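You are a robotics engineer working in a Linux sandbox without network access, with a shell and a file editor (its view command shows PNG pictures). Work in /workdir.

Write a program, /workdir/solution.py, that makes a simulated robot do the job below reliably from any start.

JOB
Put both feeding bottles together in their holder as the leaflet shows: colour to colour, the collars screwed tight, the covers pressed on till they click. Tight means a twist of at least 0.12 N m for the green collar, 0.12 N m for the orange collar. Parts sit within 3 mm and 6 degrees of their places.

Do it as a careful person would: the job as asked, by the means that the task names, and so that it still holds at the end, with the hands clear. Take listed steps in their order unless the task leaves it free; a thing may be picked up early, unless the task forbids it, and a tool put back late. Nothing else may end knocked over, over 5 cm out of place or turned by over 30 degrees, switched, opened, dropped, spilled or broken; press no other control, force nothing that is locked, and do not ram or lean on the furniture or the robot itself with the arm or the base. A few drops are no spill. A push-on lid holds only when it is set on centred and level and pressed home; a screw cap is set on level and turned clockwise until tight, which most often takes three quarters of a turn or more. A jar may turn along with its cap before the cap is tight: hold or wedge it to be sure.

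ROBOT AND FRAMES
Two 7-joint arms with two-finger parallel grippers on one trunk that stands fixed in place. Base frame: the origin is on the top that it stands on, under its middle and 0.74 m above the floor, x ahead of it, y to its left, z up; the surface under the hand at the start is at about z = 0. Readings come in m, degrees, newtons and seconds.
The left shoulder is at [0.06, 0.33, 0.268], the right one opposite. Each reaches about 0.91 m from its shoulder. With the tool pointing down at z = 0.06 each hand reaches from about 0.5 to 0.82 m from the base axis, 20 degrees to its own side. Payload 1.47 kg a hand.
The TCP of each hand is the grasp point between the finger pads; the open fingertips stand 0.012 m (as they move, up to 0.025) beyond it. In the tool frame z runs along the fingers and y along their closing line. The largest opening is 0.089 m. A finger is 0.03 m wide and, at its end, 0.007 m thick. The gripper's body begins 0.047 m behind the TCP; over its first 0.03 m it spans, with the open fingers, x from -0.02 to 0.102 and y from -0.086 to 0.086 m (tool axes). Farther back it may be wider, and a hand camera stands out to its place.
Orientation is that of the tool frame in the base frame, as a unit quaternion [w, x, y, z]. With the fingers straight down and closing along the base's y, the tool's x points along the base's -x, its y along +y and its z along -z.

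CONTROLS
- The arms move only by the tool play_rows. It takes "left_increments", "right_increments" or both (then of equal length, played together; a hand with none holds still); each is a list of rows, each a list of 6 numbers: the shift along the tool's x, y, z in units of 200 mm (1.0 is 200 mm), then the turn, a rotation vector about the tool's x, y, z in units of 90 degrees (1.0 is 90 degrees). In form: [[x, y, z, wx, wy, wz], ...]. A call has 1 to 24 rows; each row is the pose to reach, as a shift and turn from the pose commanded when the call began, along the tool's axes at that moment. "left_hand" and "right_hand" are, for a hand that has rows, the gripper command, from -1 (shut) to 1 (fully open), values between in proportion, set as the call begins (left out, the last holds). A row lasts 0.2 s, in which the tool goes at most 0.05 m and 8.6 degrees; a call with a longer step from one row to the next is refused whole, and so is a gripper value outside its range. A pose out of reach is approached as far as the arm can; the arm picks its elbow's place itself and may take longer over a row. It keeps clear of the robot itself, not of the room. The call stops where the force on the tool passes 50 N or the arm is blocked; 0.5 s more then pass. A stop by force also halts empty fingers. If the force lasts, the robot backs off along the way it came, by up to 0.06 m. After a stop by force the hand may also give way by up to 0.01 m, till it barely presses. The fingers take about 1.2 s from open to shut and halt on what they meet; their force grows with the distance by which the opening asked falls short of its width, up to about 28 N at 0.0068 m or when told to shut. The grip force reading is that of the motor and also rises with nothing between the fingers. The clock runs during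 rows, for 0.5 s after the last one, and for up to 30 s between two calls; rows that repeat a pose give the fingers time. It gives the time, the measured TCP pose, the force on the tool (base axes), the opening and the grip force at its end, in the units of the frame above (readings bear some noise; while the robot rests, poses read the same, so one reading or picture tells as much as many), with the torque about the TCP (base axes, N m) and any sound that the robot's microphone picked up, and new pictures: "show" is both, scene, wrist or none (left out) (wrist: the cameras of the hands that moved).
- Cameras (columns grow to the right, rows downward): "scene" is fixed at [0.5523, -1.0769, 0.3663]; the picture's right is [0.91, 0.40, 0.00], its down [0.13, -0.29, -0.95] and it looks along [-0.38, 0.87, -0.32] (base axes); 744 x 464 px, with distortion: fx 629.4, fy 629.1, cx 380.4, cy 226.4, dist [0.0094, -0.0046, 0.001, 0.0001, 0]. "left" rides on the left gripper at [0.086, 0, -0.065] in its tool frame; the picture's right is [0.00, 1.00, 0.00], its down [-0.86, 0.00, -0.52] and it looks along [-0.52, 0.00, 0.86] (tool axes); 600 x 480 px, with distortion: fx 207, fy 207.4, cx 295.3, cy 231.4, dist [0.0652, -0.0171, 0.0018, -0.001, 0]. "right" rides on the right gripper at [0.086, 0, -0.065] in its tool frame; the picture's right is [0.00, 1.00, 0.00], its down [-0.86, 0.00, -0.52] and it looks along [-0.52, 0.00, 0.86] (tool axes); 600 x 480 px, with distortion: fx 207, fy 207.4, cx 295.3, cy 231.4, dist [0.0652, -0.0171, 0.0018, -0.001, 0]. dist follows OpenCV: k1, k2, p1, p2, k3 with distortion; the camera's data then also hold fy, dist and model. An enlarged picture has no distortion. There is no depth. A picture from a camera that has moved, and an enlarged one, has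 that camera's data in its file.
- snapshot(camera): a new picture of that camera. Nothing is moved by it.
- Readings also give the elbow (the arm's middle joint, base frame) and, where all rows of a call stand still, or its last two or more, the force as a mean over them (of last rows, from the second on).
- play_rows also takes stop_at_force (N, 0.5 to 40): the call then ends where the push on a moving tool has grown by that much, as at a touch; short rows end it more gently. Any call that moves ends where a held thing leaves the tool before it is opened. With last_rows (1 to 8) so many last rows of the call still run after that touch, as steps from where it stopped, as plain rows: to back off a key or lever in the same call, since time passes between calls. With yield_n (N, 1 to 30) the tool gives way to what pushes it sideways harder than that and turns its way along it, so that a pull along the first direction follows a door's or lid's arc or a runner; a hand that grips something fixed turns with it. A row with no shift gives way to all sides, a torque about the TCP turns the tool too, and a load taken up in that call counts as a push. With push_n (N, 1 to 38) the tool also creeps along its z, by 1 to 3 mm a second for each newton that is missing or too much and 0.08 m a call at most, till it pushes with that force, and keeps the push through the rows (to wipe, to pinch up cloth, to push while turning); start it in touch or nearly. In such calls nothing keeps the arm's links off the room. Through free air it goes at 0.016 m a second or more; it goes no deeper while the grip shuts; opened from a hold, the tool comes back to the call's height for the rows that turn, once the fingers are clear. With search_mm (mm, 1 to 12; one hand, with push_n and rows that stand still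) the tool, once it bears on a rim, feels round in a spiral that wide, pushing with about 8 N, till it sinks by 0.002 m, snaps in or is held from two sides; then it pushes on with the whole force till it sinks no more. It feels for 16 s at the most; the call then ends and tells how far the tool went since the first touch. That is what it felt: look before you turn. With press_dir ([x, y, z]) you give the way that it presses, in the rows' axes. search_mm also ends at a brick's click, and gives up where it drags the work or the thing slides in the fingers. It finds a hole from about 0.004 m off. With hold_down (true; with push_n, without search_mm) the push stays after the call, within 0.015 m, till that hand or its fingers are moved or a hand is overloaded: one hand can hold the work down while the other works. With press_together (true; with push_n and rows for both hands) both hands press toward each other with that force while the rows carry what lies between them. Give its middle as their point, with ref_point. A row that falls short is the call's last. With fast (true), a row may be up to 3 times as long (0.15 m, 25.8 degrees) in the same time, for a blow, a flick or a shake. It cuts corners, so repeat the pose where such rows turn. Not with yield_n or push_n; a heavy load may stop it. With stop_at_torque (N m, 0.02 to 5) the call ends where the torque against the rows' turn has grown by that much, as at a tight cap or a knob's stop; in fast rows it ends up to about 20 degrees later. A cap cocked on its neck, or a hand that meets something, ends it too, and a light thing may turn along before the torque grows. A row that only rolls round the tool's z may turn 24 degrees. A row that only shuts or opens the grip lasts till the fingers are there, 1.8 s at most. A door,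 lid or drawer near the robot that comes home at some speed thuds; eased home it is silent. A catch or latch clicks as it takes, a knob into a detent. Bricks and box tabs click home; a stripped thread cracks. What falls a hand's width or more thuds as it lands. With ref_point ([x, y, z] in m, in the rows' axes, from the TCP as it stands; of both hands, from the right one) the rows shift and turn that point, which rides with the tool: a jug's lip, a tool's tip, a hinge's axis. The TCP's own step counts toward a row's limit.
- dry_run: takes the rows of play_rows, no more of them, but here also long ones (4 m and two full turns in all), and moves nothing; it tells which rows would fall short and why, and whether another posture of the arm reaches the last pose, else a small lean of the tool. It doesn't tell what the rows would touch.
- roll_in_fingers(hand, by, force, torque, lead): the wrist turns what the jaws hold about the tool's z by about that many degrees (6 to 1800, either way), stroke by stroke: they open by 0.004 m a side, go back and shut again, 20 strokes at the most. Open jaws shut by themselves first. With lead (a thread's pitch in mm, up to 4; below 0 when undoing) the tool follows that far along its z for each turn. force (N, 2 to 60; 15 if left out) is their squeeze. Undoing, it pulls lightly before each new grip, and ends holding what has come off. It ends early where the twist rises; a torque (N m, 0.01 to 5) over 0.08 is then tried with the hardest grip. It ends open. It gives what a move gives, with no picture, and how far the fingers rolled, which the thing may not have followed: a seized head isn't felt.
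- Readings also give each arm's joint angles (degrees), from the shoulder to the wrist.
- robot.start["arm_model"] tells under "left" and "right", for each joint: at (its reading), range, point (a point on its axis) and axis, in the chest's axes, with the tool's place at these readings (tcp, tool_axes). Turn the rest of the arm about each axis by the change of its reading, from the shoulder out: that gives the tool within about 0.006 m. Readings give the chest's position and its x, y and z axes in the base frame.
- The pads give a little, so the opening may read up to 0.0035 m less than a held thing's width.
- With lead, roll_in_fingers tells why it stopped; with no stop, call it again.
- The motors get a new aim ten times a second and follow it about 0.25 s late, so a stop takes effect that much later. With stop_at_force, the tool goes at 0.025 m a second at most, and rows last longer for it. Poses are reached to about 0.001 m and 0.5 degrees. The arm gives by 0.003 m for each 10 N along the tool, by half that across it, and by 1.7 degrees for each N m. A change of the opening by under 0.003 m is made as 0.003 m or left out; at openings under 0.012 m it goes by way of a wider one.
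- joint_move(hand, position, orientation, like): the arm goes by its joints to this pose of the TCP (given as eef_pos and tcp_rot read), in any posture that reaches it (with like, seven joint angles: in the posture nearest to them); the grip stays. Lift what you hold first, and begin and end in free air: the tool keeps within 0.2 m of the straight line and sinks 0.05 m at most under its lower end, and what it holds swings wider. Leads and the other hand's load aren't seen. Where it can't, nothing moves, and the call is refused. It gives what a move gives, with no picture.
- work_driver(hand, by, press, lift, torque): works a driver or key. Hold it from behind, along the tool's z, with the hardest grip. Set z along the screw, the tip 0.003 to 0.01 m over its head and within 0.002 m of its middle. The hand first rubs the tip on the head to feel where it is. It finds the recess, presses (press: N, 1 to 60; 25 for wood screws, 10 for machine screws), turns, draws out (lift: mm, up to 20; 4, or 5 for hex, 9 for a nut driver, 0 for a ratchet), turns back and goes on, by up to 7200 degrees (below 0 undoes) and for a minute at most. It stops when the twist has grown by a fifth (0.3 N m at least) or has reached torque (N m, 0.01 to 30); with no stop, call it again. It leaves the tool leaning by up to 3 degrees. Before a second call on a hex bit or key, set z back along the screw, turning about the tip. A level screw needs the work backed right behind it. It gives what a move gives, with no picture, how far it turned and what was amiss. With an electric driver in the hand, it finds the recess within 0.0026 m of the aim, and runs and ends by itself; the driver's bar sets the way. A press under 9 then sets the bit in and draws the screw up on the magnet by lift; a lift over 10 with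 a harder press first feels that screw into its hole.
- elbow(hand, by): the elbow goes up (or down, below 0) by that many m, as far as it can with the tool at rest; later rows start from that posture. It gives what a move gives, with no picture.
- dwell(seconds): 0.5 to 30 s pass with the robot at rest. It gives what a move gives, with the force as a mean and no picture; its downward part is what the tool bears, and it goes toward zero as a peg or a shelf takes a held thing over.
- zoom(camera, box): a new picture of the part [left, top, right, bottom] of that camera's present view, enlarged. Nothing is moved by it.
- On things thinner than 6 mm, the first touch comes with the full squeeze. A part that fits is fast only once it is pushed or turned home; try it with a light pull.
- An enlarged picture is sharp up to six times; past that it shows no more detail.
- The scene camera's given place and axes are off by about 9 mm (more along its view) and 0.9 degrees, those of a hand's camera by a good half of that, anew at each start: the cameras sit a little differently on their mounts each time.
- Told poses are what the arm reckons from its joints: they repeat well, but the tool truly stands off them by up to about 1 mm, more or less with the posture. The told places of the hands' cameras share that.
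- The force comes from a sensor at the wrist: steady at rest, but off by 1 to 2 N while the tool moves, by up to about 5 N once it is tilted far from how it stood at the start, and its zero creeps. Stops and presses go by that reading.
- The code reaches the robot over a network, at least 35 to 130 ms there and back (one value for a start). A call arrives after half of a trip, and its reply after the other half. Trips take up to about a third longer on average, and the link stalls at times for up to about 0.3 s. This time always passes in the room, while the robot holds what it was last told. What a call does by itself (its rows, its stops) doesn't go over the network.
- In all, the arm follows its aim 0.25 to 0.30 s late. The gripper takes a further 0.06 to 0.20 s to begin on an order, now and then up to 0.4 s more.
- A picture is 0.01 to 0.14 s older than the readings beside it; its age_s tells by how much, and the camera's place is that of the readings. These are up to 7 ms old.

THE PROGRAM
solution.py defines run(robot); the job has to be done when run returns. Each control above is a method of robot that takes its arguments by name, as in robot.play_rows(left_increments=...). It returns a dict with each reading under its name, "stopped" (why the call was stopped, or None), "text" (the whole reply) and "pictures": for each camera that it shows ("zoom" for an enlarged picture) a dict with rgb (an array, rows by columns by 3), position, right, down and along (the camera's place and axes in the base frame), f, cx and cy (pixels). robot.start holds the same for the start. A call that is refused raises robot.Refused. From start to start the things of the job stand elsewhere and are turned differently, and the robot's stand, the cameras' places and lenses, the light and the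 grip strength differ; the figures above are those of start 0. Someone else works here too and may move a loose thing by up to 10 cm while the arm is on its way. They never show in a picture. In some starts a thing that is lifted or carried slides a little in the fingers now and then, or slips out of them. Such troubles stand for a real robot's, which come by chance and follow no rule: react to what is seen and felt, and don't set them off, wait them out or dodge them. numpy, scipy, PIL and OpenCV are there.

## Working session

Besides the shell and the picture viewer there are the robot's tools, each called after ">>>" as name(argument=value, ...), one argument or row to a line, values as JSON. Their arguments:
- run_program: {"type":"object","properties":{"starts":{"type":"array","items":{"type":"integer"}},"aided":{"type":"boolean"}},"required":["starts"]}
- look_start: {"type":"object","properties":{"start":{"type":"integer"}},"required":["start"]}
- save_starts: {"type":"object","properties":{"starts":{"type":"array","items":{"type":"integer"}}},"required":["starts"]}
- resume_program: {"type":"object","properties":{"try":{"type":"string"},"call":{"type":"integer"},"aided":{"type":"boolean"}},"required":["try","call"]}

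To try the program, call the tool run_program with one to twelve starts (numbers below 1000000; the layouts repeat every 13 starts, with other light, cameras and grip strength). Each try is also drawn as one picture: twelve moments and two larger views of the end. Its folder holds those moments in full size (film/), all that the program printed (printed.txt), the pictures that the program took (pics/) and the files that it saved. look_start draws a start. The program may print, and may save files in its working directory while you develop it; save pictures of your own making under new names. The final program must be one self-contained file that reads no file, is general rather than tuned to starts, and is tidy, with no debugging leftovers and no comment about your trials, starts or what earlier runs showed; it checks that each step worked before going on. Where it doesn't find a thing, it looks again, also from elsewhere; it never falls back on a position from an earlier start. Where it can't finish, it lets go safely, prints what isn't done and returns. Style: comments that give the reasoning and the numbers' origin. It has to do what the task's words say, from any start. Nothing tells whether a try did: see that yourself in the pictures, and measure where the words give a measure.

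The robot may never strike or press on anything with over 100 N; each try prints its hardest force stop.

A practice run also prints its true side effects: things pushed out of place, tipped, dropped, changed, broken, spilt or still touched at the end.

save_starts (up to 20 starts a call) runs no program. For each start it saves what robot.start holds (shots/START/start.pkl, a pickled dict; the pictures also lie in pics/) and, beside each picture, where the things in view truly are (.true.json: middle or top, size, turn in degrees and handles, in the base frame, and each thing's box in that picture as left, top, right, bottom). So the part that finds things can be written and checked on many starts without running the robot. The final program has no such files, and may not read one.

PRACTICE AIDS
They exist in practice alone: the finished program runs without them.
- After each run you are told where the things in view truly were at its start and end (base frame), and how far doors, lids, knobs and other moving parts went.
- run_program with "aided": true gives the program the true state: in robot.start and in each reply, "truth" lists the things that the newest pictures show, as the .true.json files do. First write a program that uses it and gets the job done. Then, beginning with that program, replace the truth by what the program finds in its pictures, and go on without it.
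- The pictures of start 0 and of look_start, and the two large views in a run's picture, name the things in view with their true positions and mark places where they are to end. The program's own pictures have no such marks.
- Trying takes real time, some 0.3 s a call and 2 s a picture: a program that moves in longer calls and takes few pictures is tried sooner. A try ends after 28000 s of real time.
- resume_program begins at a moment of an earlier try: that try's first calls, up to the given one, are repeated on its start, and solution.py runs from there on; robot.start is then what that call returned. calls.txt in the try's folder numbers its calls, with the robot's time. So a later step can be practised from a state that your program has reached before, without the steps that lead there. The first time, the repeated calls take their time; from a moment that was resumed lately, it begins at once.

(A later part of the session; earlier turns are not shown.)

```bash
cd /workdir && cat src/c_*.py src/d_*.py
```

```text
# ---------------------------------------------------------------- finding things on the table

BASE = np.array([0.06, -0.33, 0.0])     # the right arm's foot
MAST = np.zeros(3)
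CELL = 4 * MM
GRID = np.stack(np.meshgrid(np.arange(-0.2, 0.76, CELL), np.arange(-0.8, 0.36, CELL), indexing="ij"), -1)
LEAFLET_WIDTH, LEAFLET_DEPTH, LEAFLET_HEIGHT = 0.42, 0.193, 0.265
SOCKET_PITCH = 0.11


def near_the_arm():
    """The cells within the arm's reach that the robot itself does not stand on."""
    from_base = np.linalg.norm(GRID - BASE[:2], axis=-1)
    return (from_base > 0.065) & (from_base < 0.7) & (np.linalg.norm(GRID - MAST[:2], axis=-1) > 0.06)


def table_colour(views):
    """The table fills most of the ground round the arm, so the median there is its colour."""
    ground = np.array([BASE + r * heading(a) for r in np.arange(0.1, 0.45, 0.02) for a in range(-30, 100, 3)])
    pixels = np.concatenate([sample(v.rgb, v.project(ground)[None])[0][v.sees(ground)] for v in views])
    for _ in range(3):
        colour = np.median(pixels, axis=0)
        off = np.ptp(np.log((pixels + 4) / (colour + 4)), axis=1)
        pixels = pixels[off <= np.percentile(off, 75)]
    return colour


def colour_maps(view, table):
    """For each colour how surely each pixel has it. Ratios to the table's colour cancel light and cast."""
    ratio = np.log((cv2.GaussianBlur(view.rgb, (0, 0), 0.7) + 4) / (table + 4)).astype(np.float32)
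    light = ratio[..., 1]
    # White things are 0.16 redder and 0.14 less blue than the table.
    red, blue = ratio[..., 0] - light - 0.16, ratio[..., 2] - light + 0.14
    burnt_out = ramp(view.rgb.min(-1), 225, 245)
    grey = np.maximum(ramp(np.hypot(red, blue), 0.15, 0.08), burnt_out)
    maps = {"green": ramp(np.minimum(-red, -blue), 0.02, 0.12),
            "orange": ramp(red - blue, 0.12, 0.3) * ramp(red, -0.08, 0.0),
            "blue": ramp(blue - red + 0.3 * np.minimum(light, 0.4), 0.42, 0.52),
            "grey": grey * ramp(light, -0.7, -0.4),
            "white": grey * ramp(light, -0.15, 0.15),
            "dark": ramp(light, -0.3, -0.7),
            "table": ramp(np.hypot(red + 0.16, blue - 0.14), 0.14, 0.09) * ramp(light, -0.9, -0.6)}
    return {name: values.astype(np.float32) for name, values in maps.items()}


# What a part looks like from above: (colour, height, inner and outer radius in mm, share that is enough).
# A share of 0 means that the colour must be absent there.
def collar_marks(colour):
    return [(colour, 20, 15, 22, 0.8), ("dark", 22, 0, 10, 0.8), (colour, 11, 32, 38, 0)]


def cover_marks(colour):
    return [(colour, 42, 0, 12, 1), (colour, 15, 0, 22, 1), (colour, 20, 38, 44, 0)]


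BOTTLE_MARKS = [("grey", 108, 0, 18, 0.8), ("grey", 45, 0, 24, 0.7), ("grey", 80, 40, 46, 0)]
TEAT_MARKS = [("orange", 3, 0, 15, 0.9), ("orange", 28, 0, 5, 0.9), ("orange", 10, 24, 30, 0)]
VENT_MARKS = [("blue", 91, 0, 16, 0.9), ("blue", 91, 24, 30, 0)]
SOCKET_MARKS = [("dark", 30, 0, 22, 0.6), ("grey", 34, 27, 33, 0.8), ("dark", 34, 28, 36, 0)]


def covered(view, shapes):
    """Which pixels lie within the outline of one of the shapes, each a set of points."""
    mask = np.zeros(view.rgb.shape[:2], np.uint8)
    for points in shapes:
        cv2.fillConvexPoly(mask, cv2.convexHull(view.project(points).clip(-5000, 5000).astype(np.int32)), 1)
    return cv2.dilate(mask, np.ones((3, 3), np.uint8)) > 0


def cell_of(points):
    index = np.round((points[..., :2] - GRID[0, 0]) / CELL).astype(int).clip(0, np.array(GRID.shape[:2]) - 1)
    return index[..., 0], index[..., 1]


class Survey:
    """A few wide pictures, laid out on a grid over the table."""

    def __init__(self, views, table, hidden=None):
        self.views, self.table, self.hidden = views, table, hidden
        self.colours = [colour_maps(view, table) for view in views]
        self.layers = {}

    def layer(self, index, height):
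        """Pixels of the grid lifted to that height (mm), and where the view sees it from near enough."""
        view = self.views[index]
        if (index, height) not in self.layers:
            if len(self.layers) > 30:
                self.layers.clear()
            points = np.dstack([GRID, np.full(GRID.shape[:2], height * MM)])
            coarse, eye = points[1::3, 1::3], view.camera[:3, 3]
            seen = view.sees(coarse) & (np.linalg.norm(coarse - eye, axis=-1) < 0.6)
            if self.hidden is not None:
                seen &= ~self.hidden(eye, coarse)
            seen = cv2.resize(seen.astype(np.float32), GRID.shape[1::-1], interpolation=cv2.INTER_NEAREST)
            self.layers[index, height] = view.project(points).astype(np.float32), seen
        return self.layers[index, height]

    def share(self, index, colour_map, height, inner, outer):
        """How much of a ring round each cell has the colour in that view. Lengths are in mm."""
        pixels, seen = self.layer(index, round(height))
        line = np.arange(-15, 16) * CELL / MM
        radius = np.hypot(line, line[:, None])
        ring = ((radius >= inner) & (radius <= outer)).astype(np.float32)
        return cv2.filter2D(sample(colour_map, pixels) * seen, -1, ring / ring.sum()).clip(0, 1)

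    def likeness(self, marks, foot):
        """For each cell, how much a part with these marks seems to stand there."""
        scores = []
        for index, colours in enumerate(self.colours):
            score = 1.0
            for colour, height, inner, outer, enough in marks:
                share = self.share(index, colours[colour], height + foot / MM, inner, outer)
                score = score * (np.minimum(share / enough, 1) if enough else 1 - share)
            scores.append(score)
        # The two best views count: in the others the part may be hidden.
        return np.sort(scores, axis=0)[-2:].mean(0)

    def nearest_views(self, point):
        near = sorted(self.views, key=lambda view: apart(view.camera[:3, 3], point))
        return [view for view in near if view.sees(point[None])[0]][:2]

    def candidates(self, solid, marks, foot, allowed, count=4):
        """The likeliest places of a part as (merit, position), checked against its outline."""
        score = self.likeness(marks, foot) * allowed
        found = []
        for _ in range(count):
            cell = np.unravel_index(score.argmax(), score.shape)
            if score[cell] < 0.12:
                break
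            near = self.nearest_views(at_height(GRID[cell], foot + solid.height))
            position, edges = fit_standing(near, solid, at_height(GRID[cell], foot), 0.008, self.hidden)
            found.append((score[cell] * max(edges, 0), position))
            score = score * (np.linalg.norm(GRID - GRID[cell], axis=-1) > 0.03)
        return sorted(found, key=lambda item: -item[0])

    def table_top(self):
        """The cells that lie well inside the table's edges."""
        cells = np.argwhere(self.likeness([("table", 0, 0, 16, 1)], 0) > 0.9)
        top = cv2.fillConvexPoly(np.zeros(GRID.shape[:2], np.uint8), cv2.convexHull(cells[:, ::-1].astype(np.int32)), 1)
        return np.pad(top[1:-1, 1:-1], 1) > 0

    def patches(self, maps, count=4):
        """Points in space where two views agree on a patch; `maps` tell for each view which pixels count."""
        heights, scores = range(10, 170, 10), []
        for height in heights:
            shares = [self.share(index, colour_map, height, 0, 14) for index, colour_map in enumerate(maps)]
            # Low places come first: that is where things come to rest.
            scores.append(np.sqrt(np.sort(shares, axis=0)[-2:].prod(0)) * (1 - height / 600))
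        scores, found = np.array(scores) * near_the_arm(), []
        while len(found) < count and scores.max() > 0.08:
            level, *cell = np.unravel_index(scores.argmax(), scores.shape)
            found.append(at_height(GRID[tuple(cell)], heights[level] * MM))
            scores *= np.linalg.norm(GRID - GRID[tuple(cell)], axis=-1) > 0.035
        return found

    def greenness(self, position):
        """How much more green than orange shows on the two bands of a bottle that stands there."""
        bands = position + np.array([0.026 * heading(a) + z * UP for a in range(0, 360, 15) for z in (0.012, 0.0775)])
        return sum(sample(colours["green"] - colours["orange"], view.project(bands)[None])[0][view.sees(bands)].sum()
                   for view, colours in zip(self.views, self.colours))

    def leaflet(self):
        """The middle of the leaflet's lower edge, with y pointing away behind it: white meets the table there."""
        layers = [self.layer(index, 4) for index in range(len(self.views))]
        white = sum(sample(colours["white"], pixels) * seen for colours, (pixels, seen) in zip(self.colours, layers))
        white = white / np.maximum(sum(seen for _, seen in layers), 1)
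        line = np.arange(-64, 65) * CELL
        best = -1, None
        for angle in np.arange(-120, 30, 1.5):
            along = np.abs(line[:, None] * heading(angle)[0] + line * heading(angle)[1]) - LEAFLET_WIDTH / 2
            behind = line[:, None] * heading(angle + 90)[0] + line * heading(angle + 90)[1]
            strip = ramp(np.abs(behind), 0, CELL) * ramp(np.abs(behind), 0.018, 0.014) * (along < 0.04)
            kernel = strip * np.where((behind > 0) & (along < 0), 1, -1)
            score = cv2.filter2D(white, -1, (kernel / strip.sum()).astype(np.float32))
            cell = np.unravel_index(score.argmax(), score.shape)
            if score[cell] > best[0]:
                best = score[cell], pose_of(at_height(GRID[cell], 0), turn(angle * UP))
        return best[1]


def leaflet_hides(leaflet, eye, points):
    slope = np.degrees(np.arctan2(LEAFLET_HEIGHT, LEAFLET_DEPTH))
    to_board = np.linalg.inv(leaflet @ pose_of(np.zeros(3), turn([slope, 0, 0])))
    return ray_hits_box(apply(to_board, eye), apply(to_board, points), [-LEAFLET_WIDTH / 2, 0.005, -0.01],
                        [LEAFLET_WIDTH / 2, np.hypot(LEAFLET_HEIGHT, LEAFLET_DEPTH), 0])


def calibrate(views, solid, position):
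    """How the camera truly sits, from pictures of one part taken all round it; also the rest error in m."""
    error, spread = np.eye(4), [0.01, 0.01, 0.01, 0, 0, 0]
    poses = [pose_of(fit_standing([view], solid, position, 0.022)[0]) for view in views]
    found = np.zeros(8)
    for _ in range(2):
        poses = [fit_edges([view], solid, pose, spread) for view, pose in zip(views, poses)]
        matches = [match_edges(view, solid, pose, 0.8 * MM) for view, pose in zip(views, poses)]

        def offsets(guess):
            place = position + at_height(guess[6:] * MM, 0)
            for view, (points, pixels, normals, weights) in zip(views, matches):
                view.error = pose_of(guess[:3] * MM, turn(guess[3:6]))
                off = ((view.project(place + points) - pixels) * normals).sum(1)
                yield weights * off / view.pixels_per_metre(place) / MM

        # The data sheet's tolerances (5 mm, half a degree) hold what the pictures leave open.
        found = least_squares(lambda guess: np.r_[np.concatenate(list(offsets(guess))) / 5, guess[:3] / 20,
                                                  guess[3:6] / 2], found, loss="soft_l1", f_scale=0.1).x
        rest = max(np.median(np.abs(off)) if len(off) > 30 else np.inf for off in offsets(found)) * MM
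        error = views[0].error
        poses = [pose_of(position + at_height(found[6:] * MM, 0))] * len(views)
    return error, rest


# ---------------------------------------------------------------- the arm

OPEN = 0.089
SHOULDER = BASE + 0.268 * UP
DOWN = np.diag([1.0, -1.0, -1.0])       # fingers down, the camera's side toward x


class Trouble(Exception):
    """A step did not work out; it may be tried again."""


class Dropped(Trouble):
    """The part is no longer in the hand."""


def hand_at(position, yaw, hold):
    """The tool's pose when a frame in which it has the pose `hold` stands upright at that position."""
    return pose_of(position, turn(yaw * UP)) @ hold


def raised(pose, by):
    return pose_of(by * UP) @ pose


def difference(a, b):
    """The shift and the rotation vector (degrees) from pose a to pose b, along a's axes."""
    step = np.linalg.inv(a) @ b
    return step[:3, 3], Rotation.from_matrix(step[:3, :3]).as_rotvec(degrees=True)


def in_steps(start, poses, length, swing):
    """The straight way through the poses, cut into steps of at most that length and swing."""
    steps = []
    for pose in poses:
        shift, rotation = difference(start, pose)
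        count = int(max(np.linalg.norm(shift) / length, np.linalg.norm(rotation) / swing)) + 1
        steps += [start @ pose_of(shift * i / count, turn(rotation * i / count)) for i in range(1, count + 1)]
        start = pose
    return steps


def arc(start, goal):
    """Poses on a way round the arm's foot, the wrist turning the way that keeps its last joint in range."""
    def polar(pose):
        out, yaw = pose[:3, 3] - BASE, bearing(pose[:3, 0])
        values = [np.hypot(out[0], out[1]), wrap(bearing(out) - 45) + 45, out[2], wrap(yaw - bearing(out))]
        return np.r_[values, Rotation.from_matrix(turn(-yaw * UP) @ pose[:3, :3] @ DOWN).as_rotvec(degrees=True)]

    a, b, mast = polar(start), polar(goal), bearing(MAST - BASE)
    swing = abs(b[1] - a[1]) + abs(b[3] - a[3])
    poses = []
    for share in np.linspace(0, 1, min(int(swing / 15) + 2, 14))[1:]:
        radius, side, z, twist, *lean = a + share * (b - a)
        # Nearer than 0.2 m to its foot the arm cannot turn the hand freely, so the way bulges outward.
        radius += max(0.2 - radius, 0) * min(3 * share, 3 - 3 * share, 1) * min(swing / 60, 1)
        # Farther out than that, the camera would not get past the mast.
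        if share < 1 and min(a[1], b[1]) < mast < max(a[1], b[1]):
            radius = min(radius, 0.2 + 0.006 * max(abs(side - mast) - 15, 0))
        poses.append(pose_of(BASE + radius * heading(side) + z * UP, turn((side + twist) * UP) @ turn(lean) @ DOWN))
    return poses


class Arm:
    """The right arm, which does all the work, and its camera."""

    def __init__(self, robot):
        self.robot, self.state = robot, robot.start
        self.lens = robot.start["pictures"]["right"]
        self.camera_error = np.eye(4)
        self.clicks = 0         # how many the microphone has picked up

    def call(self, control, **arguments):
        try:
            reply = getattr(self.robot, control)(**arguments)
        except self.robot.Refused as refusal:
            raise Trouble(f"{control} was refused: {refusal}") from None
        if "right_eef_pos" in reply:
            self.state = reply
        self.clicks += any(word in str(reply.get("heard")) for word in ("snap", "click"))
        if "left the tool" in (reply.get("stopped") or ""):
            raise Dropped("the part slipped out of the fingers")
        return reply

    def pose(self, hand="right"):
        w, x, y, z = self.state[hand + "_tcp_rot"]
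        return pose_of(self.state[hand + "_eef_pos"], Rotation.from_quat([x, y, z, w]).as_matrix())

    @property
    def opening(self):
        return self.state["right_width"]

    def rows(self, poses, hand="right"):
        steps = (difference(self.pose(hand), pose) for pose in poses)
        return [np.r_[shift / 0.2, rotation / 90].tolist() for shift, rotation in steps]

    def reaches(self, poses):
        # A dry run takes 24 rows; the first ones, high up in the air, are thinned out if need be.
        while len(poses) > 24:
            poses = poses[1:8:2] + poses[8:]
        try:
            return "fall short" not in self.call("dry_run", right_increments=self.rows(poses))["text"]
        except Trouble:
            return False

    def play(self, poses, length=0.045, swing=8.0, **options):
        """Moves through the poses until something stops the arm; returns the last reply."""
        steps = in_steps(self.pose(), poses, length, swing)
        if options.get("fast"):
            steps.append(steps[-1])
        while True:
            reply = self.call("play_rows", right_increments=self.rows(steps[:22]), **options)
            steps = steps[22:]
            if reply["stopped"] or not steps:
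                return reply
            steps = in_steps(self.pose(), steps[:1], length, swing) + steps[1:]

    def move(self, poses, opening=None, **options):
        """A move through free air, which has to arrive."""
        if opening is not None:
            options["right_hand"] = 2 * opening / OPEN - 1
        if options.get("fast"):
            options.update(length=0.07, swing=16.0)
        reply = self.play(poses, **options)
        shift, rotation = difference(self.pose(), poses[-1])
        if reply["stopped"] or np.linalg.norm(shift) > 0.004 or np.linalg.norm(rotation) > 2.5:
            raise Trouble(f"the arm did not arrive ({reply['stopped'] or 'out of reach'})")

    def lift(self, by):
        self.play([raised(self.pose(), by)], length=0.025)

    def push_down(self, force, poses=None, **options):
        """Presses straight down with that force, standing still or moving through the poses."""
        rows = [[0] * 6] * 12 if poses is None else self.rows(poses)
        return self.call("play_rows", right_increments=rows, push_n=force, press_dir=(-self.pose()[2, :3]).tolist(),
                         **options)

    def grip(self, opening):
        for _ in range(4):
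            try:
                return self.call("play_rows", right_increments=[[0] * 6], right_hand=2 * opening / OPEN - 1)
            except Dropped:
                pass    # a soft part that gives way under the pads stops the call just like one that slips out

    def holds(self):
        """Whether something is between the pads. At rest the motor is idle, unless they are shut on each other."""
        return self.state["right_grip_force"] > 1 and self.opening > 0.01

    def look(self):
        return View(self.call("snapshot", camera="right")["pictures"]["right"], self.camera_error, self.opening)

    def look_closely(self, point, size):
        """An enlarged picture that shows a ball of that diameter round the point."""
        camera = self.pose() @ MOUNT
        wide = View(dict(self.lens, position=camera[:3, 3], right=camera[:3, 0], down=camera[:3, 1],
                         along=camera[:3, 2]), self.camera_error, self.opening)
        whole = np.array(wide.rgb.shape[1::-1])
        half = whole / 2 * np.clip(size * wide.pixels_per_metre(point) / whole[1], 1 / 6, 1)
        middle = np.clip(wide.project(point), half, whole - half)
        reply = self.call("zoom", camera="right", box=[int(v) for v in np.r_[middle - half, middle + half]])
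        return View(reply["pictures"]["zoom"], self.camera_error, self.opening)


def hand_points(opening):
    """Points on the hand's skin in the tool frame, from the data sheet and from side views of it."""
    pad, tip = opening / 2, fingertip(opening)
    finger = [(pad, tip), (pad + 0.007, tip), (pad + 0.011, tip - 0.015), (pad + 0.015, tip - 0.03),
              (pad + 0.024, tip - 0.045), (pad + 0.042, tip - 0.06), (pad + 0.042, tip - 0.085)]
    points = [(x, side * y, z) for y, z in finger for x in (-0.015, 0, 0.015) for side in (-1, 1)]
    slices = [(-0.022, 0.022, 0.05, -0.047), (-0.032, 0.032, 0.052, -0.08),         # body
              (-0.04, 0.04, 0.052, -0.12), (-0.045, 0.045, 0.045, -0.17), (-0.06, 0.06, 0.06, -0.23),
              (0.07, 0.09, 0.018, -0.047), (0.065, 0.102, 0.018, -0.058),           # camera and its stick
              (0.04, 0.102, 0.018, -0.082),
              (-0.065, -0.035, 0.02, -0.07), (-0.065, -0.035, 0.02, -0.12)]         # box at the back
    for back, front, half, z in slices:
        points += [(x, y, z) for x in np.linspace(back, front, 4) for y in np.linspace(-half, half, int(half / 0.008) + 1)]
    return np.array(points)


def wrist_centre(pose):
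    """Where the fifth and sixth joints meet: 0.247 m behind the TCP and 76 mm off its axis, toward the arm's foot."""
    along, middle = pose[:3, 2], apply(pose, -0.247 * UP)
    inward = unit(at_height(BASE - middle, 0))
    return middle + 0.076 * unit(inward - (inward @ along) * along)


def is_cramped(pose):
    """With the wrist 0.134 m from the shoulder the elbow is at its end; nearer in, moves are apt to stick."""
    return np.linalg.norm(wrist_centre(pose) - SHOULDER) < 0.143
```

```bash
cd /workdir && cat src/e_*.py src/f_*.py
```

```text
# ---------------------------------------------------------------- the things and the room they take

class Kind:
    """What all parts of one kind share. Lengths are given in mm; heights on the part count from its foot."""

    def __init__(self, name, solid, marks, colour=None, paint=(), anchors=(), lying=90, topples=0, **lengths):
        self.name, self.solid = name, solid
        self.marks = marks                          # for a bottle's colour, how it looks from above
        self.colour = colour                        # its own colour, where that is not the bottle's
        self.paint = solid.surface(paint)           # points that have that colour
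        self.anchors = np.array(anchors) * MM       # heights round which it gathers
        self.lying = lying                          # its tilt when it lies on its side
        self.topples = topples                      # a tilt from which it surely falls back on its foot
        self.foot = lengths.get("foot", 0) * MM     # height of its foot where it waits
        self.seat = lengths.get("seat", 0) * MM     # height of its foot once it is set on
        self.tips = lengths.get("tips", 0) * MM     # how far down the fingertips go on it
        self.width = lengths.get("width", 0) * MM   # the opening read when it is held there
        self.waist = lengths.get("waist", 0) * MM   # where it is taken when it does not stand
        self.gives = lengths.get("gives", 0) * MM   # a soft part is squeezed by only so much

    def hold(self, lean):
        """The tool's pose in the part's frame. When it leans, the fingertips' low corner keeps their height."""
        sine = np.sin(np.radians(lean))
        tips = pose_of([-0.018 * sine, 0, self.tips + 0.015 * sine], turn([0, lean, 0]) @ DOWN)
        return tips @ pose_of([0, 0, -fingertip(self.width)])

    def side_hold(self, lean):
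        """The same for a part taken across its waist, at any angle to its axis."""
        beyond = 0.012 if self.solid.radius > 0.025 else 0.007
        tips = pose_of(self.waist * UP, turn([0, lean, 0]) @ DOWN) @ pose_of(beyond * UP)
        return tips @ pose_of([0, 0, -fingertip(2 * self.solid.radius)])


# Seats add up from the socket's floor at 8 mm. `topples` is about half the angle at which a part balances.
SOCKETS = Kind("socket", SOCKET, lambda colour: SOCKET_MARKS)
BOTTLES = Kind("bottle", BOTTLE, lambda colour: BOTTLE_MARKS, paint=(11, 14, 77, 79), anchors=(12, 45, 78), topples=6,
               seat=8, tips=56, width=51.5, waist=60)
VENTS = Kind("vent tube", VENT, lambda colour: VENT_MARKS, "blue", paint=(40, 70, 76, 84, 90, 96), anchors=(86,), lying=81,
             foot=8, seat=32, tips=78, width=34.5, waist=89.5)
TEATS = Kind("teat", TEAT, lambda colour: TEAT_MARKS, "orange", paint=(2, 6, 12, 18, 24, 36), anchors=(12,), lying=109, topples=32,
             seat=123, tips=4.2, width=24, waist=2, gives=3.5)
COLLARS = Kind("collar", COLLAR, collar_marks, paint=(4, 9, 14, 19), anchors=(11,), topples=36, seat=115, tips=3, width=45.5, waist=8)
COVERS = Kind("cover", COVER, cover_marks, paint=(6, 16, 26, 36, 43), anchors=(21,), lying=97, topples=26,
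              seat=128, tips=3, width=46, waist=7, gives=4)
STEPS = (BOTTLES, VENTS, TEATS, COLLARS, COVERS)
COLOURS = ("green", "orange")
RIM, COLLAR_TIGHT, COVER_HOME = 0.120, 0.110, 0.126
THREAD_PITCH, THREAD_TURNS = 0.003, 540


class Part:
    def __init__(self, kind, colour):
        self.kind, self.colour, self.solid = kind, colour, kind.solid
        self.pose = None                # None while its place is unknown or it is in the hand
        self.placed = kind is SOCKETS
        self.astray = False             # it may have fallen, so it need not be standing
        self.left_at = None             # where the hand let go of it, until it has been seen there
        self.doubted = False            # it is set on, but has yet to be seen sitting right
        self.turned = 0                 # how far a collar has been screwed on
        self.clicked = False            # a cover has been heard to snap on
        self.fastened = False

    def __str__(self):
        if self.kind in (SOCKETS, VENTS, TEATS):
            return f"{self.kind.name} of the {self.colour} bottle"
        return f"{self.colour} {self.kind.name}"

    @property
    def position(self):
        return self.pose[:3, 3]

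    @property
    def done(self):
        return self.fastened if self.kind in (COLLARS, COVERS) else self.placed

    @property
    def hue(self):
        return self.kind.colour or self.colour

    @property
    def visible_solid(self):
        """Socket and bottle hide the lower end of what stands in them."""
        covered = {BOTTLES: 30, VENTS: 87}
        return self.solid.upper(covered[self.kind]) if self.placed and self.kind in covered else self.solid

    def posts(self):
        """Upright cylinders (x, y, radius, top) that together contain the part."""
        if tilt_of(self.pose) < 5:
            return [(*self.position[:2], r, self.position[2] + z) for r, z in self.solid.profile[1:]]
        heights = np.linspace(0, self.solid.height, int(self.solid.height / 0.008))
        radii = self.solid.radius_at(heights) + 0.002
        return [(x, y, r, z + r) for (x, y, z), r in zip(apply(self.pose, heights[:, None] * UP), radii)]


class Pile:
    """Parts one on another, in a frame on the table under them; stands in for a Solid."""

    def __init__(self, parts):
        self.layers = [(part.visible_solid, part.position[2] * UP) for part in parts]

    def edges(self, eye):
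        found = []
        for index, (solid, foot) in enumerate(self.layers):
            points, directions = solid.edges(eye - foot)
            points, free = points + foot, np.ones(len(points), bool)
            for upper, its_foot in self.layers[index + 1:]:
                free &= ~upper.hides(eye - its_foot, points - its_foot)
            found.append((points[free], directions[free]))
        return tuple(map(np.concatenate, zip(*found)))


class Room:
    """Where everything stands, as far as it is known."""

    def __init__(self):
        self.parts = {(kind, colour): Part(kind, colour) for kind in (SOCKETS, *STEPS) for colour in COLOURS}
        self.leaflet = None
        self.pegs = []          # of the drying stand

    def standing(self, but=()):
        return [part for part in self.parts.values() if part.pose is not None and part not in but]

    def stack(self, colour):
        """The socket of that colour's bottle and what is on it, from the bottom up."""
        return [part for part in self.parts.values() if part.colour == colour and part.placed]

    def move_stack(self, colour, position):
        for part in self.stack(colour):
            part.pose = pose_of(at_height(position, 0 if part.pose is None else part.position[2]))

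    def clearance(self, points, but=()):
        """How near the points come to any thing (a lower bound)."""
        posts = [post for part in self.standing(but) for post in part.posts()] + [(*BASE[:2], 0.05, 0.2)]
        posts += [(*peg[:2], radius, top) for peg in self.pegs for radius, top in ((0.008, 0.044), (0.036, 0.008))]
        sockets = [part.position for part in self.standing(but) if part.kind is SOCKETS]
        if len(sockets) == 2:
            posts += [(*place[:2], 0.046, 0.008) for place in np.linspace(*sockets, 5)]
        posts, points = np.array(posts), points.reshape(-1, 3)
        off = np.hypot(points[:, :1] - posts[:, 0], points[:, 1:2] - posts[:, 1]) - posts[:, 2]
        nearest = np.maximum(off, points[:, 2:] - posts[:, 3]).min()
        if self.leaflet is not None:
            # The leaflet's place is known to about 8 mm across its edge and 20 mm along it.
            x, y, z = apply(np.linalg.inv(self.leaflet), points).T
            before = (LEAFLET_DEPTH * z - LEAFLET_HEIGHT * y) / np.hypot(LEAFLET_DEPTH, LEAFLET_HEIGHT)
            sides = [np.abs(x) - LEAFLET_WIDTH / 2 - 0.02, before - 0.006, y - LEAFLET_DEPTH - 0.02, z - LEAFLET_HEIGHT]
            nearest = min(nearest, np.max(sides, axis=0).min())
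        return nearest

    def hides(self, eye, points, but=()):
        hidden = leaflet_hides(self.leaflet, eye, points)
        middle = points.mean(0) if len(points) else eye
        for part in self.standing(but):
            # Only a part near the line of sight is worth the test.
            if np.linalg.norm(np.cross(part.position - eye, unit(middle - eye))) < 0.09 + part.solid.height:
                to_part = np.linalg.inv(part.pose)
                hidden |= part.solid.hides(apply(to_part, eye), apply(to_part, points))
        return hidden


# ---------------------------------------------------------------- getting about and looking

HOVER = 0.15                            # TCP height at which the fingertips pass over a standing bottle
LEANS = (0, 5, 10, 15, 20, 26, 32)      # close to its own foot the arm reaches only with the hand leaning outward
# Where the camera looks the table over from: distance and direction from the arm's foot, and height.
LOOKOUTS = ((0.38, -25, 0.30), (0.30, 15, 0.30), (0.28, 55, 0.30), (0.22, 90, 0.24), (0.20, 130, 0.22))
SEEN = 0.3                              # edge score that shows a part to be there: it earns about 0.6, clutter 0.15


def lookout(radius, side, z):
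    return hand_at(BASE + radius * heading(side) + z * UP, side, pose_of(np.zeros(3), DOWN))


class Scout:
    """Takes the hand about without touching anything, and keeps track of where things are."""

    def __init__(self, robot):
        self.arm, self.room = Arm(robot), Room()
        self.survey = None      # the latest wide pictures
        self.held = None        # the part in the hand
        self.hold = None        # the tool's pose in that part's frame

    def swept(self, poses, opening, load=None):
        """Points of hand and wrist at these poses, and of a load given by its points in the tool frame."""
        points = hand_points(opening) if load is None else np.r_[hand_points(opening), load]
        wrist = 0.055 * np.r_[np.eye(3), -np.eye(3)]
        return np.array([np.r_[apply(pose, points), wrist_centre(pose) + wrist] for pose in poses])

    def route(self, goal):
        """The lowest way to the goal that passes well over everything, or None."""
        start = self.arm.pose()
        load = apply(np.linalg.inv(self.hold), self.held.solid.skin) if self.held else None
        for z in np.arange(max(min(start[2, 3], goal[2, 3]), HOVER), 0.5, 0.025):
            up, over = raised(start, max(z - start[2, 3], 0)), raised(goal, max(z - goal[2, 3], 0))
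            across = arc(up, over)
            points = self.swept([up] + in_steps(up, across, 0.015, 8), self.arm.opening, load)
            # Even where nothing is known to stand, someone may have put a bottle by now.
            lowest = BOTTLE.height + 0.008 if self.held and apart(start[:3, 3], goal[:3, 3]) > 0.03 else 0.02
            if self.room.clearance(points) > 0.015 and points[..., 2].min() > lowest:
                return [up] * bool(z > start[2, 3]) + across + [goal] * bool(z > goal[2, 3])
        return None

    def travel(self, goal, opening=None):
        way = self.route(goal)
        if way is None:
            raise Trouble("no free way for the arm")
        if self.held:
            # A part is drawn out of where it stands gently, and is well clear before the way bends.
            way = in_steps(self.arm.pose(), way[:1], 0.025, 8) + way
        self.arm.move(way, opening, fast=self.held is None)

    def cost_of(self, pose, rise, opening, sight, but, margin=0.005):
        """How awkward it is to come straight down to this pose and see that point from it; None if too tight."""
        poses = [raised(pose, z) for z in np.linspace(0, rise, int(rise / 0.015) + 2)]
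        twist = wrap(bearing(pose[:3, 0]) - bearing(pose[:3, 3] - BASE))
        points = self.swept(poses, opening)
        if abs(twist) > 160 or points[..., 2].min() < 0.0015:
            return None
        free = self.room.clearance(points, but)
        if free < margin:
            return None
        ring = np.array([sight + 0.02 * heading(a) for a in range(0, 360, 45)])
        blind = np.mean([self.room.hides((p @ MOUNT)[:3, 3], ring, but) for p in (poses[0], poses[-1])])
        swing = abs(wrap(bearing(pose[:3, 0]) - bearing(self.arm.pose()[:3, 0])))
        return abs(twist) / 100 + swing / 400 + max(0.02 - free, 0) / 0.005 + 4 * blind + 3 * is_cramped(pose)

    def can_reach(self, pose, rise):
        way = self.route(raised(pose, rise))
        # A little more reach toward the arm's foot is asked for, to leave room for corrections.
        nearer = pose_of(0.005 * unit(at_height(BASE - pose[:3, 3], 0))) @ pose
        return way is not None and self.arm.reaches(way + [pose, nearer])

    def choose_yaw(self, position, hold, rise, opening, but, margin=0.005, cramped=False):
        """The best way to turn the hand for working straight down onto a place, or None."""
        side, options = bearing(position - BASE), []
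        for yaw in side + np.arange(-150, 151, 15):
            pose = hand_at(position, yaw, hold)
            if cramped or not is_cramped(pose):
                cost = self.cost_of(pose, rise, opening, position + 0.02 * UP, but, margin)
                options += [(cost, yaw)] * (cost is not None)
        # Reach is best with the camera's side outward, so the least twisted of all is always among those tried.
        options = sorted(options)[:5] + sorted(sorted(options)[5:], key=lambda option: abs(option[1] - side))[:2]
        return next((yaw for _, yaw in options if self.can_reach(hand_at(position, yaw, hold), rise)), None)

    def go_home(self):
        """Up, and by the joints into the plain elbow-up posture from which everything is reached best."""
        pose = self.arm.pose()
        self.arm.play([raised(pose, max(0.34 - pose[2, 3], 0))])
        home = lookout(0.36, -25, 0.36)
        x, y, z, w = Rotation.from_matrix(home[:3, :3]).as_quat()
        self.arm.call("joint_move", hand="right", position=home[:3, 3].tolist(), orientation=[w, x, y, z],
                      like=[-25, -20, 0, 120, 0, 80, 0])

    def park_left_arm(self):
        """Up over the leaflet and off to its own side."""
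        start = self.arm.pose("left")
        way = [raised(start, 0.42 - start[2, 3]), pose_of([0.33, 0.25, 0.42], start[:3, :3])]
        self.arm.call("play_rows", left_increments=self.arm.rows(in_steps(start, way, 0.048, 8)[:24], "left"))

    # ------------------------------------------------------------ the whole table

    def look_round(self, aside=0):
        """Wide pictures from all the lookouts; `aside` shifts them, for a second opinion."""
        self.go_home()
        views = []
        for radius, side, z in LOOKOUTS:
            try:
                self.travel(lookout(radius + aside / 400, side - aside, z), None if self.held else OPEN)
            except Dropped:
                raise
            except Trouble:
                pass    # a picture from wherever the hand got to serves too
            views.append(self.arm.look())
        self.find_all(views)

    def find_all(self, views):
        """Confirms each thing where it was, and searches the table for those that are not there."""
        room, table = self.room, table_colour(views)
        room.leaflet = Survey(views, table).leaflet()
        self.survey = survey = Survey(views, table, lambda eye, points: leaflet_hides(room.leaflet, eye, points))
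        allowed = near_the_arm()

        def claim(position, radius):
            allowed[np.linalg.norm(GRID - position[:2], axis=-1) < radius + 0.012] = False

        def search(part, foot):
            found = survey.candidates(part.visible_solid, part.kind.marks(part.colour), foot, allowed, 5)
            return [item for item in found if item[0] > 0.08]

        def still_there(part):
            near = survey.nearest_views(part.position + part.solid.height * UP)
            hidden = self.hider(room.stack(part.colour) if part.placed else [part], False)
            return fit_standing(near, part.visible_solid, part.position, 0.004, hidden)[1] > SEEN

        # Once the bottles are in it, the holder is confirmed by them and found anew by what is on top of them.
        stacks = [room.stack(colour) for colour in COLOURS]
        if not all(stack[0].pose is not None and any(map(still_there, stack[:2])) for stack in stacks):
            found = [search(stack[-1], 0 if stack[-1].pose is None else stack[-1].position[2]) for stack in stacks]
            # Green is on the left for one who faces the leaflet.
            pairs = [(a[0] + b[0], a[1], b[1]) for a in found[0] for b in found[1]
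                     if abs(apart(a[1], b[1]) - SOCKET_PITCH) < 0.012
                     and (len(stacks[0]) > 1 or (b[1] - a[1]) @ room.leaflet[:3, 0] > 0)]
            for colour, position in zip(COLOURS, max(pairs, key=lambda pair: pair[0])[1:] if pairs else ()):
                room.move_stack(colour, position)
        for part in room.standing():
            if part.placed or still_there(part):
                claim(part.position, part.solid.radius)
            else:
                part.pose = None
        # The most telling looks come first, so that their places are not offered to the others.
        for kind in (COLLARS, VENTS, BOTTLES, COVERS, TEATS):
            sought = [part for part in (room.parts[kind, colour] for colour in COLOURS)
                      if part.pose is None and not (part.placed or part.astray or part is self.held)]
            for part in sought:
                for _, position in search(part, kind.foot)[:1]:
                    part.pose = pose_of(position)
                    claim(position, part.solid.radius)
            places = [part.position for part in sought if part.pose is not None]
            if len(places) == 2 and kind in (BOTTLES, VENTS, TEATS):
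                # Bottles are told apart by their bands; of two like parts each goes to the socket on its side.
                greenness = survey.greenness if kind is BOTTLES else lambda place: -place @ room.leaflet[:3, 0]
                if greenness(places[0]) < greenness(places[1]):
                    sought[0].pose, sought[1].pose = sought[1].pose, sought[0].pose
            if places and kind is VENTS:
                room.pegs = places if len(places) == 2 else room.pegs + places

    # ------------------------------------------------------------ single things

    def look_from(self, poses, point, size, but=()):
        """An enlarged picture of the point from the first of the poses that is free and has it in sight, or None."""
        ring = point + np.array([0.02 * heading(a) for a in range(0, 360, 45)])
        for pose in poses:
            column = self.swept([raised(pose, z) for z in (0, 0.03, 0.06, 0.09)], OPEN)
            if self.room.clearance(column, but) > 0.02 and self.room.hides((pose @ MOUNT)[:3, 3], ring, but).mean() < 0.3:
                way = self.route(pose)
                if way is not None and self.arm.reaches(way):
                    self.arm.move(way, OPEN, fast=True)
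                    return self.arm.look_closely(point, size)
        return None

    def calibrate_camera(self, collar):
        """Looks at a collar from all round and from near and far: only the camera's true place explains it all."""
        side, views = bearing(collar.position - BASE), []
        for twist, offset in ((110, (-0.05, 0.06, 0.22)), (110, (0, 0, 0.08)), (0, (-0.04, -0.06, 0.15)),
                              (0, (0, 0, 0.07)), (-110, (0, 0, 0.08)), (-110, (0.02, 0.03, 0.22))):
            poses = [raised(hand_at(collar.position, side + twist + more, pose_of(offset, DOWN)), higher)
                     for higher in (0, 0.07) for more in (0, 25, -25, 45, -45)]
            views.append(self.look_from(poses, collar.position + 0.011 * UP, 0.1, [collar]))
        views = [view for view in views if view is not None]
        error, rest = calibrate(views, COLLAR, collar.position) if len(views) >= 4 else (None, np.inf)
        if rest > 0.6 * MM:
            raise Trouble("the camera could not be calibrated")
        self.arm.camera_error = error
        for view in self.survey.views:
            view.error = error
        for part in self.room.standing():
            part.pose = None
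        self.find_all(self.survey.views)

    def hider(self, but, with_load=True):
        """A test for what the things in the room and the part in the hand hide from the camera."""
        def hidden(eye, points):
            result = self.room.hides(eye, points, but)
            if self.held and with_load:
                to_part = self.hold @ np.linalg.inv(self.arm.pose())
                result |= self.held.solid.hides(apply(to_part, eye), apply(to_part, points))
            return result
        return hidden

    def look_at(self, part, reach):
        """An enlarged picture of an upright part, with room round it for it to be off by that reach."""
        solid = part.visible_solid
        low = max(solid.above, 0)
        return self.arm.look_closely(part.position + (low + solid.height) / 2 * UP,
                                     max(2 * solid.radius, solid.height - low) + 2 * reach + 0.015)

    def measure(self, part, reach=0.012):
        """Looks closely at a part that stands by itself, and corrects its place."""
        position, score = fit_standing([self.look_at(part, reach)], part.solid, part.position, reach, self.hider([part]))
        if score < SEEN:
            raise Trouble(f"the {part} is not where it was")
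        part.pose = pose_of(position)

    def check_stack(self, colour):
        """Looks closely at a stack, corrects its place and makes sure that the part on top sits right."""
        stack = self.room.stack(colour)
        top, hidden = stack[-1], self.hider(stack)
        views = [self.look_at(top, 0.012)]

        def locate(parts):
            # A bottle has play in its socket, so under one the socket does not count.
            position, score = fit_standing(views, Pile(parts[1:] or parts), at_height(top.position, 0), 0.012, hidden)
            if score > SEEN:
                self.room.move_stack(colour, position)
            return score > SEEN

        if locate(stack):
            position, score = fit_standing(views, top.visible_solid, top.position, 0.002, hidden)
            if score > SEEN and apart(position, top.position) < 0.0025:
                top.doubted = False
                return
        if len(stack) == 1 or not locate(stack[:-1]):
            raise Trouble(f"the {top} is not where it was")
        # A part that has been seen to sit right is given up only on a second look.
        if top.doubted:
            top.left_at = apply(top.pose, top.kind.anchors[-1] * UP)
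            top.pose, top.placed, top.fastened, top.astray = None, False, False, True
        top.doubted = True
        raise Trouble(f"the {top} does not sit right")

    def own_colour(self, part, view, point):
        """How surely each pixel has the part's colour, and which pixels no other part of that colour covers."""
        colour = colour_maps(view, self.survey.table)[part.hue]
        if part.kind is BOTTLES:
            # Its bands are thin, so they are widened by 4 mm.
            colour = cv2.dilate(colour, np.ones((2 * round(0.004 * view.pixels_per_metre(point)) + 1,) * 2, np.uint8))
        others = [apply(other.pose, other.solid.skin) for other in self.room.standing([part])
                  if other.hue == part.hue and other.kind in STEPS[1:]]
        return colour, (~covered(view, others)).astype(np.float32)

    def recognise(self, part, views, point):
        """The pose and edge score of a part that the enlarged pictures show near that point."""
        kind, hidden = part.kind, self.hider([part] + self.room.stack(part.colour))
        maps = [self.own_colour(part, view, point) for view in views]

        def is_coloured(pose):
            points, found, free = apply(pose, kind.paint), 0, 0
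            for view, (colour, unclaimed) in zip(views, maps):
                pixels = view.project(points)[None]
                counts = sample(unclaimed, pixels)[0] * view.sees(points)
                found, free = found + counts @ sample(colour, pixels)[0], free + counts.sum()
            N['col'] = found / max(free, len(points) / 3)
            # Only the near half of a bottle's bands shows.
            return found / max(free, len(points) / 3) > (0.2 if kind is BOTTLES else 0.35)

        pose, score = fit_any_pose(views, kind, point, is_coloured, hidden)
        if pose is not None:
            # The point may have been well off, so the search is made once more round what was found.
            anchors = apply(pose, kind.anchors[:, None] * UP)
            nearest = anchors[np.linalg.norm(anchors - point, axis=1).argmin()]
            if np.linalg.norm(nearest - point) > 0.009 and score < 0.6:
                pose, score = max((pose, score), fit_any_pose(views, kind, nearest, is_coloured, hidden),
                                  key=lambda fit: fit[1])
            is_coloured(pose)
        return pose, score

    def inspect(self, part, point):
        """Finds how a part lies near that point, from two sides. Returns whether it is there."""
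        side = bearing(point - BASE)
        # The camera needs no place right over the part, and the arm is cramped near its foot.
        over = BASE + max(apart(point, BASE), 0.2) * heading(side) + max(point[2] + 0.16, 0.2) * UP
        under = [other for other in self.room.standing() if apart(other.position, point) < 0.03 and other.placed]
        views = []
        for twists in ((70, 110, 40, 150, 20), (-70, -110, -40, -150, -20), (0,)):
            poses = [hand_at(over, side + twist, pose_of(higher * UP, DOWN)) for higher in (0, 0.08) for twist in twists]
            view = self.look_from(poses, point, 1.5 * part.solid.height + 0.06, under) if len(views) < 2 else None
            views += [view] * (view is not None)
        pose, score = self.recognise(part, views, point)
        if score < SEEN + 0.05:
            return False
        if tilt_of(pose) < 5:
            # Upright: on the table unless it is clearly higher.
            middle = apply(pose, part.solid.height / 2 * UP) - part.solid.height / 2 * UP
            pose = pose_of(middle if middle[2] > 0.004 else at_height(middle, 0))
        part.pose = pose
        return True

    def likely_places(self, part):
        """Where the latest wide pictures show the part's colour with the bare table behind it."""
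        top = self.survey.table_top()

        def hidden(eye, points):
            # The floor is orange too, and the leaflet shows all the parts in their colours.
            ground = eye + (points - eye) * (eye[2] / np.maximum(eye[2] - points[..., 2:], 0.01))
            return leaflet_hides(self.room.leaflet, eye, ground) | ~top[cell_of(ground)]

        maps = [np.multiply(*self.own_colour(part, view, at_height(view.camera[:3, 3], 0))) for view in self.survey.views]
        return Survey(self.survey.views, self.survey.table, hidden).patches(maps)

    def search_for(self, part):
        """Finds a part that may lie anywhere and any way round."""
        # On its own stack it is hard to make out from afar, so that place is always looked at.
        seat = at_height(self.room.stack(part.colour)[0].position, part.kind.seat + part.kind.anchors[-1])
        places = [place for place in self.likely_places(part) if np.linalg.norm(place - seat) > 0.03]
        if not any(self.inspect(part, place) for place in places[:1] + [seat] + places[1:]):
            raise Trouble(f"the {part} is nowhere to be seen")
```

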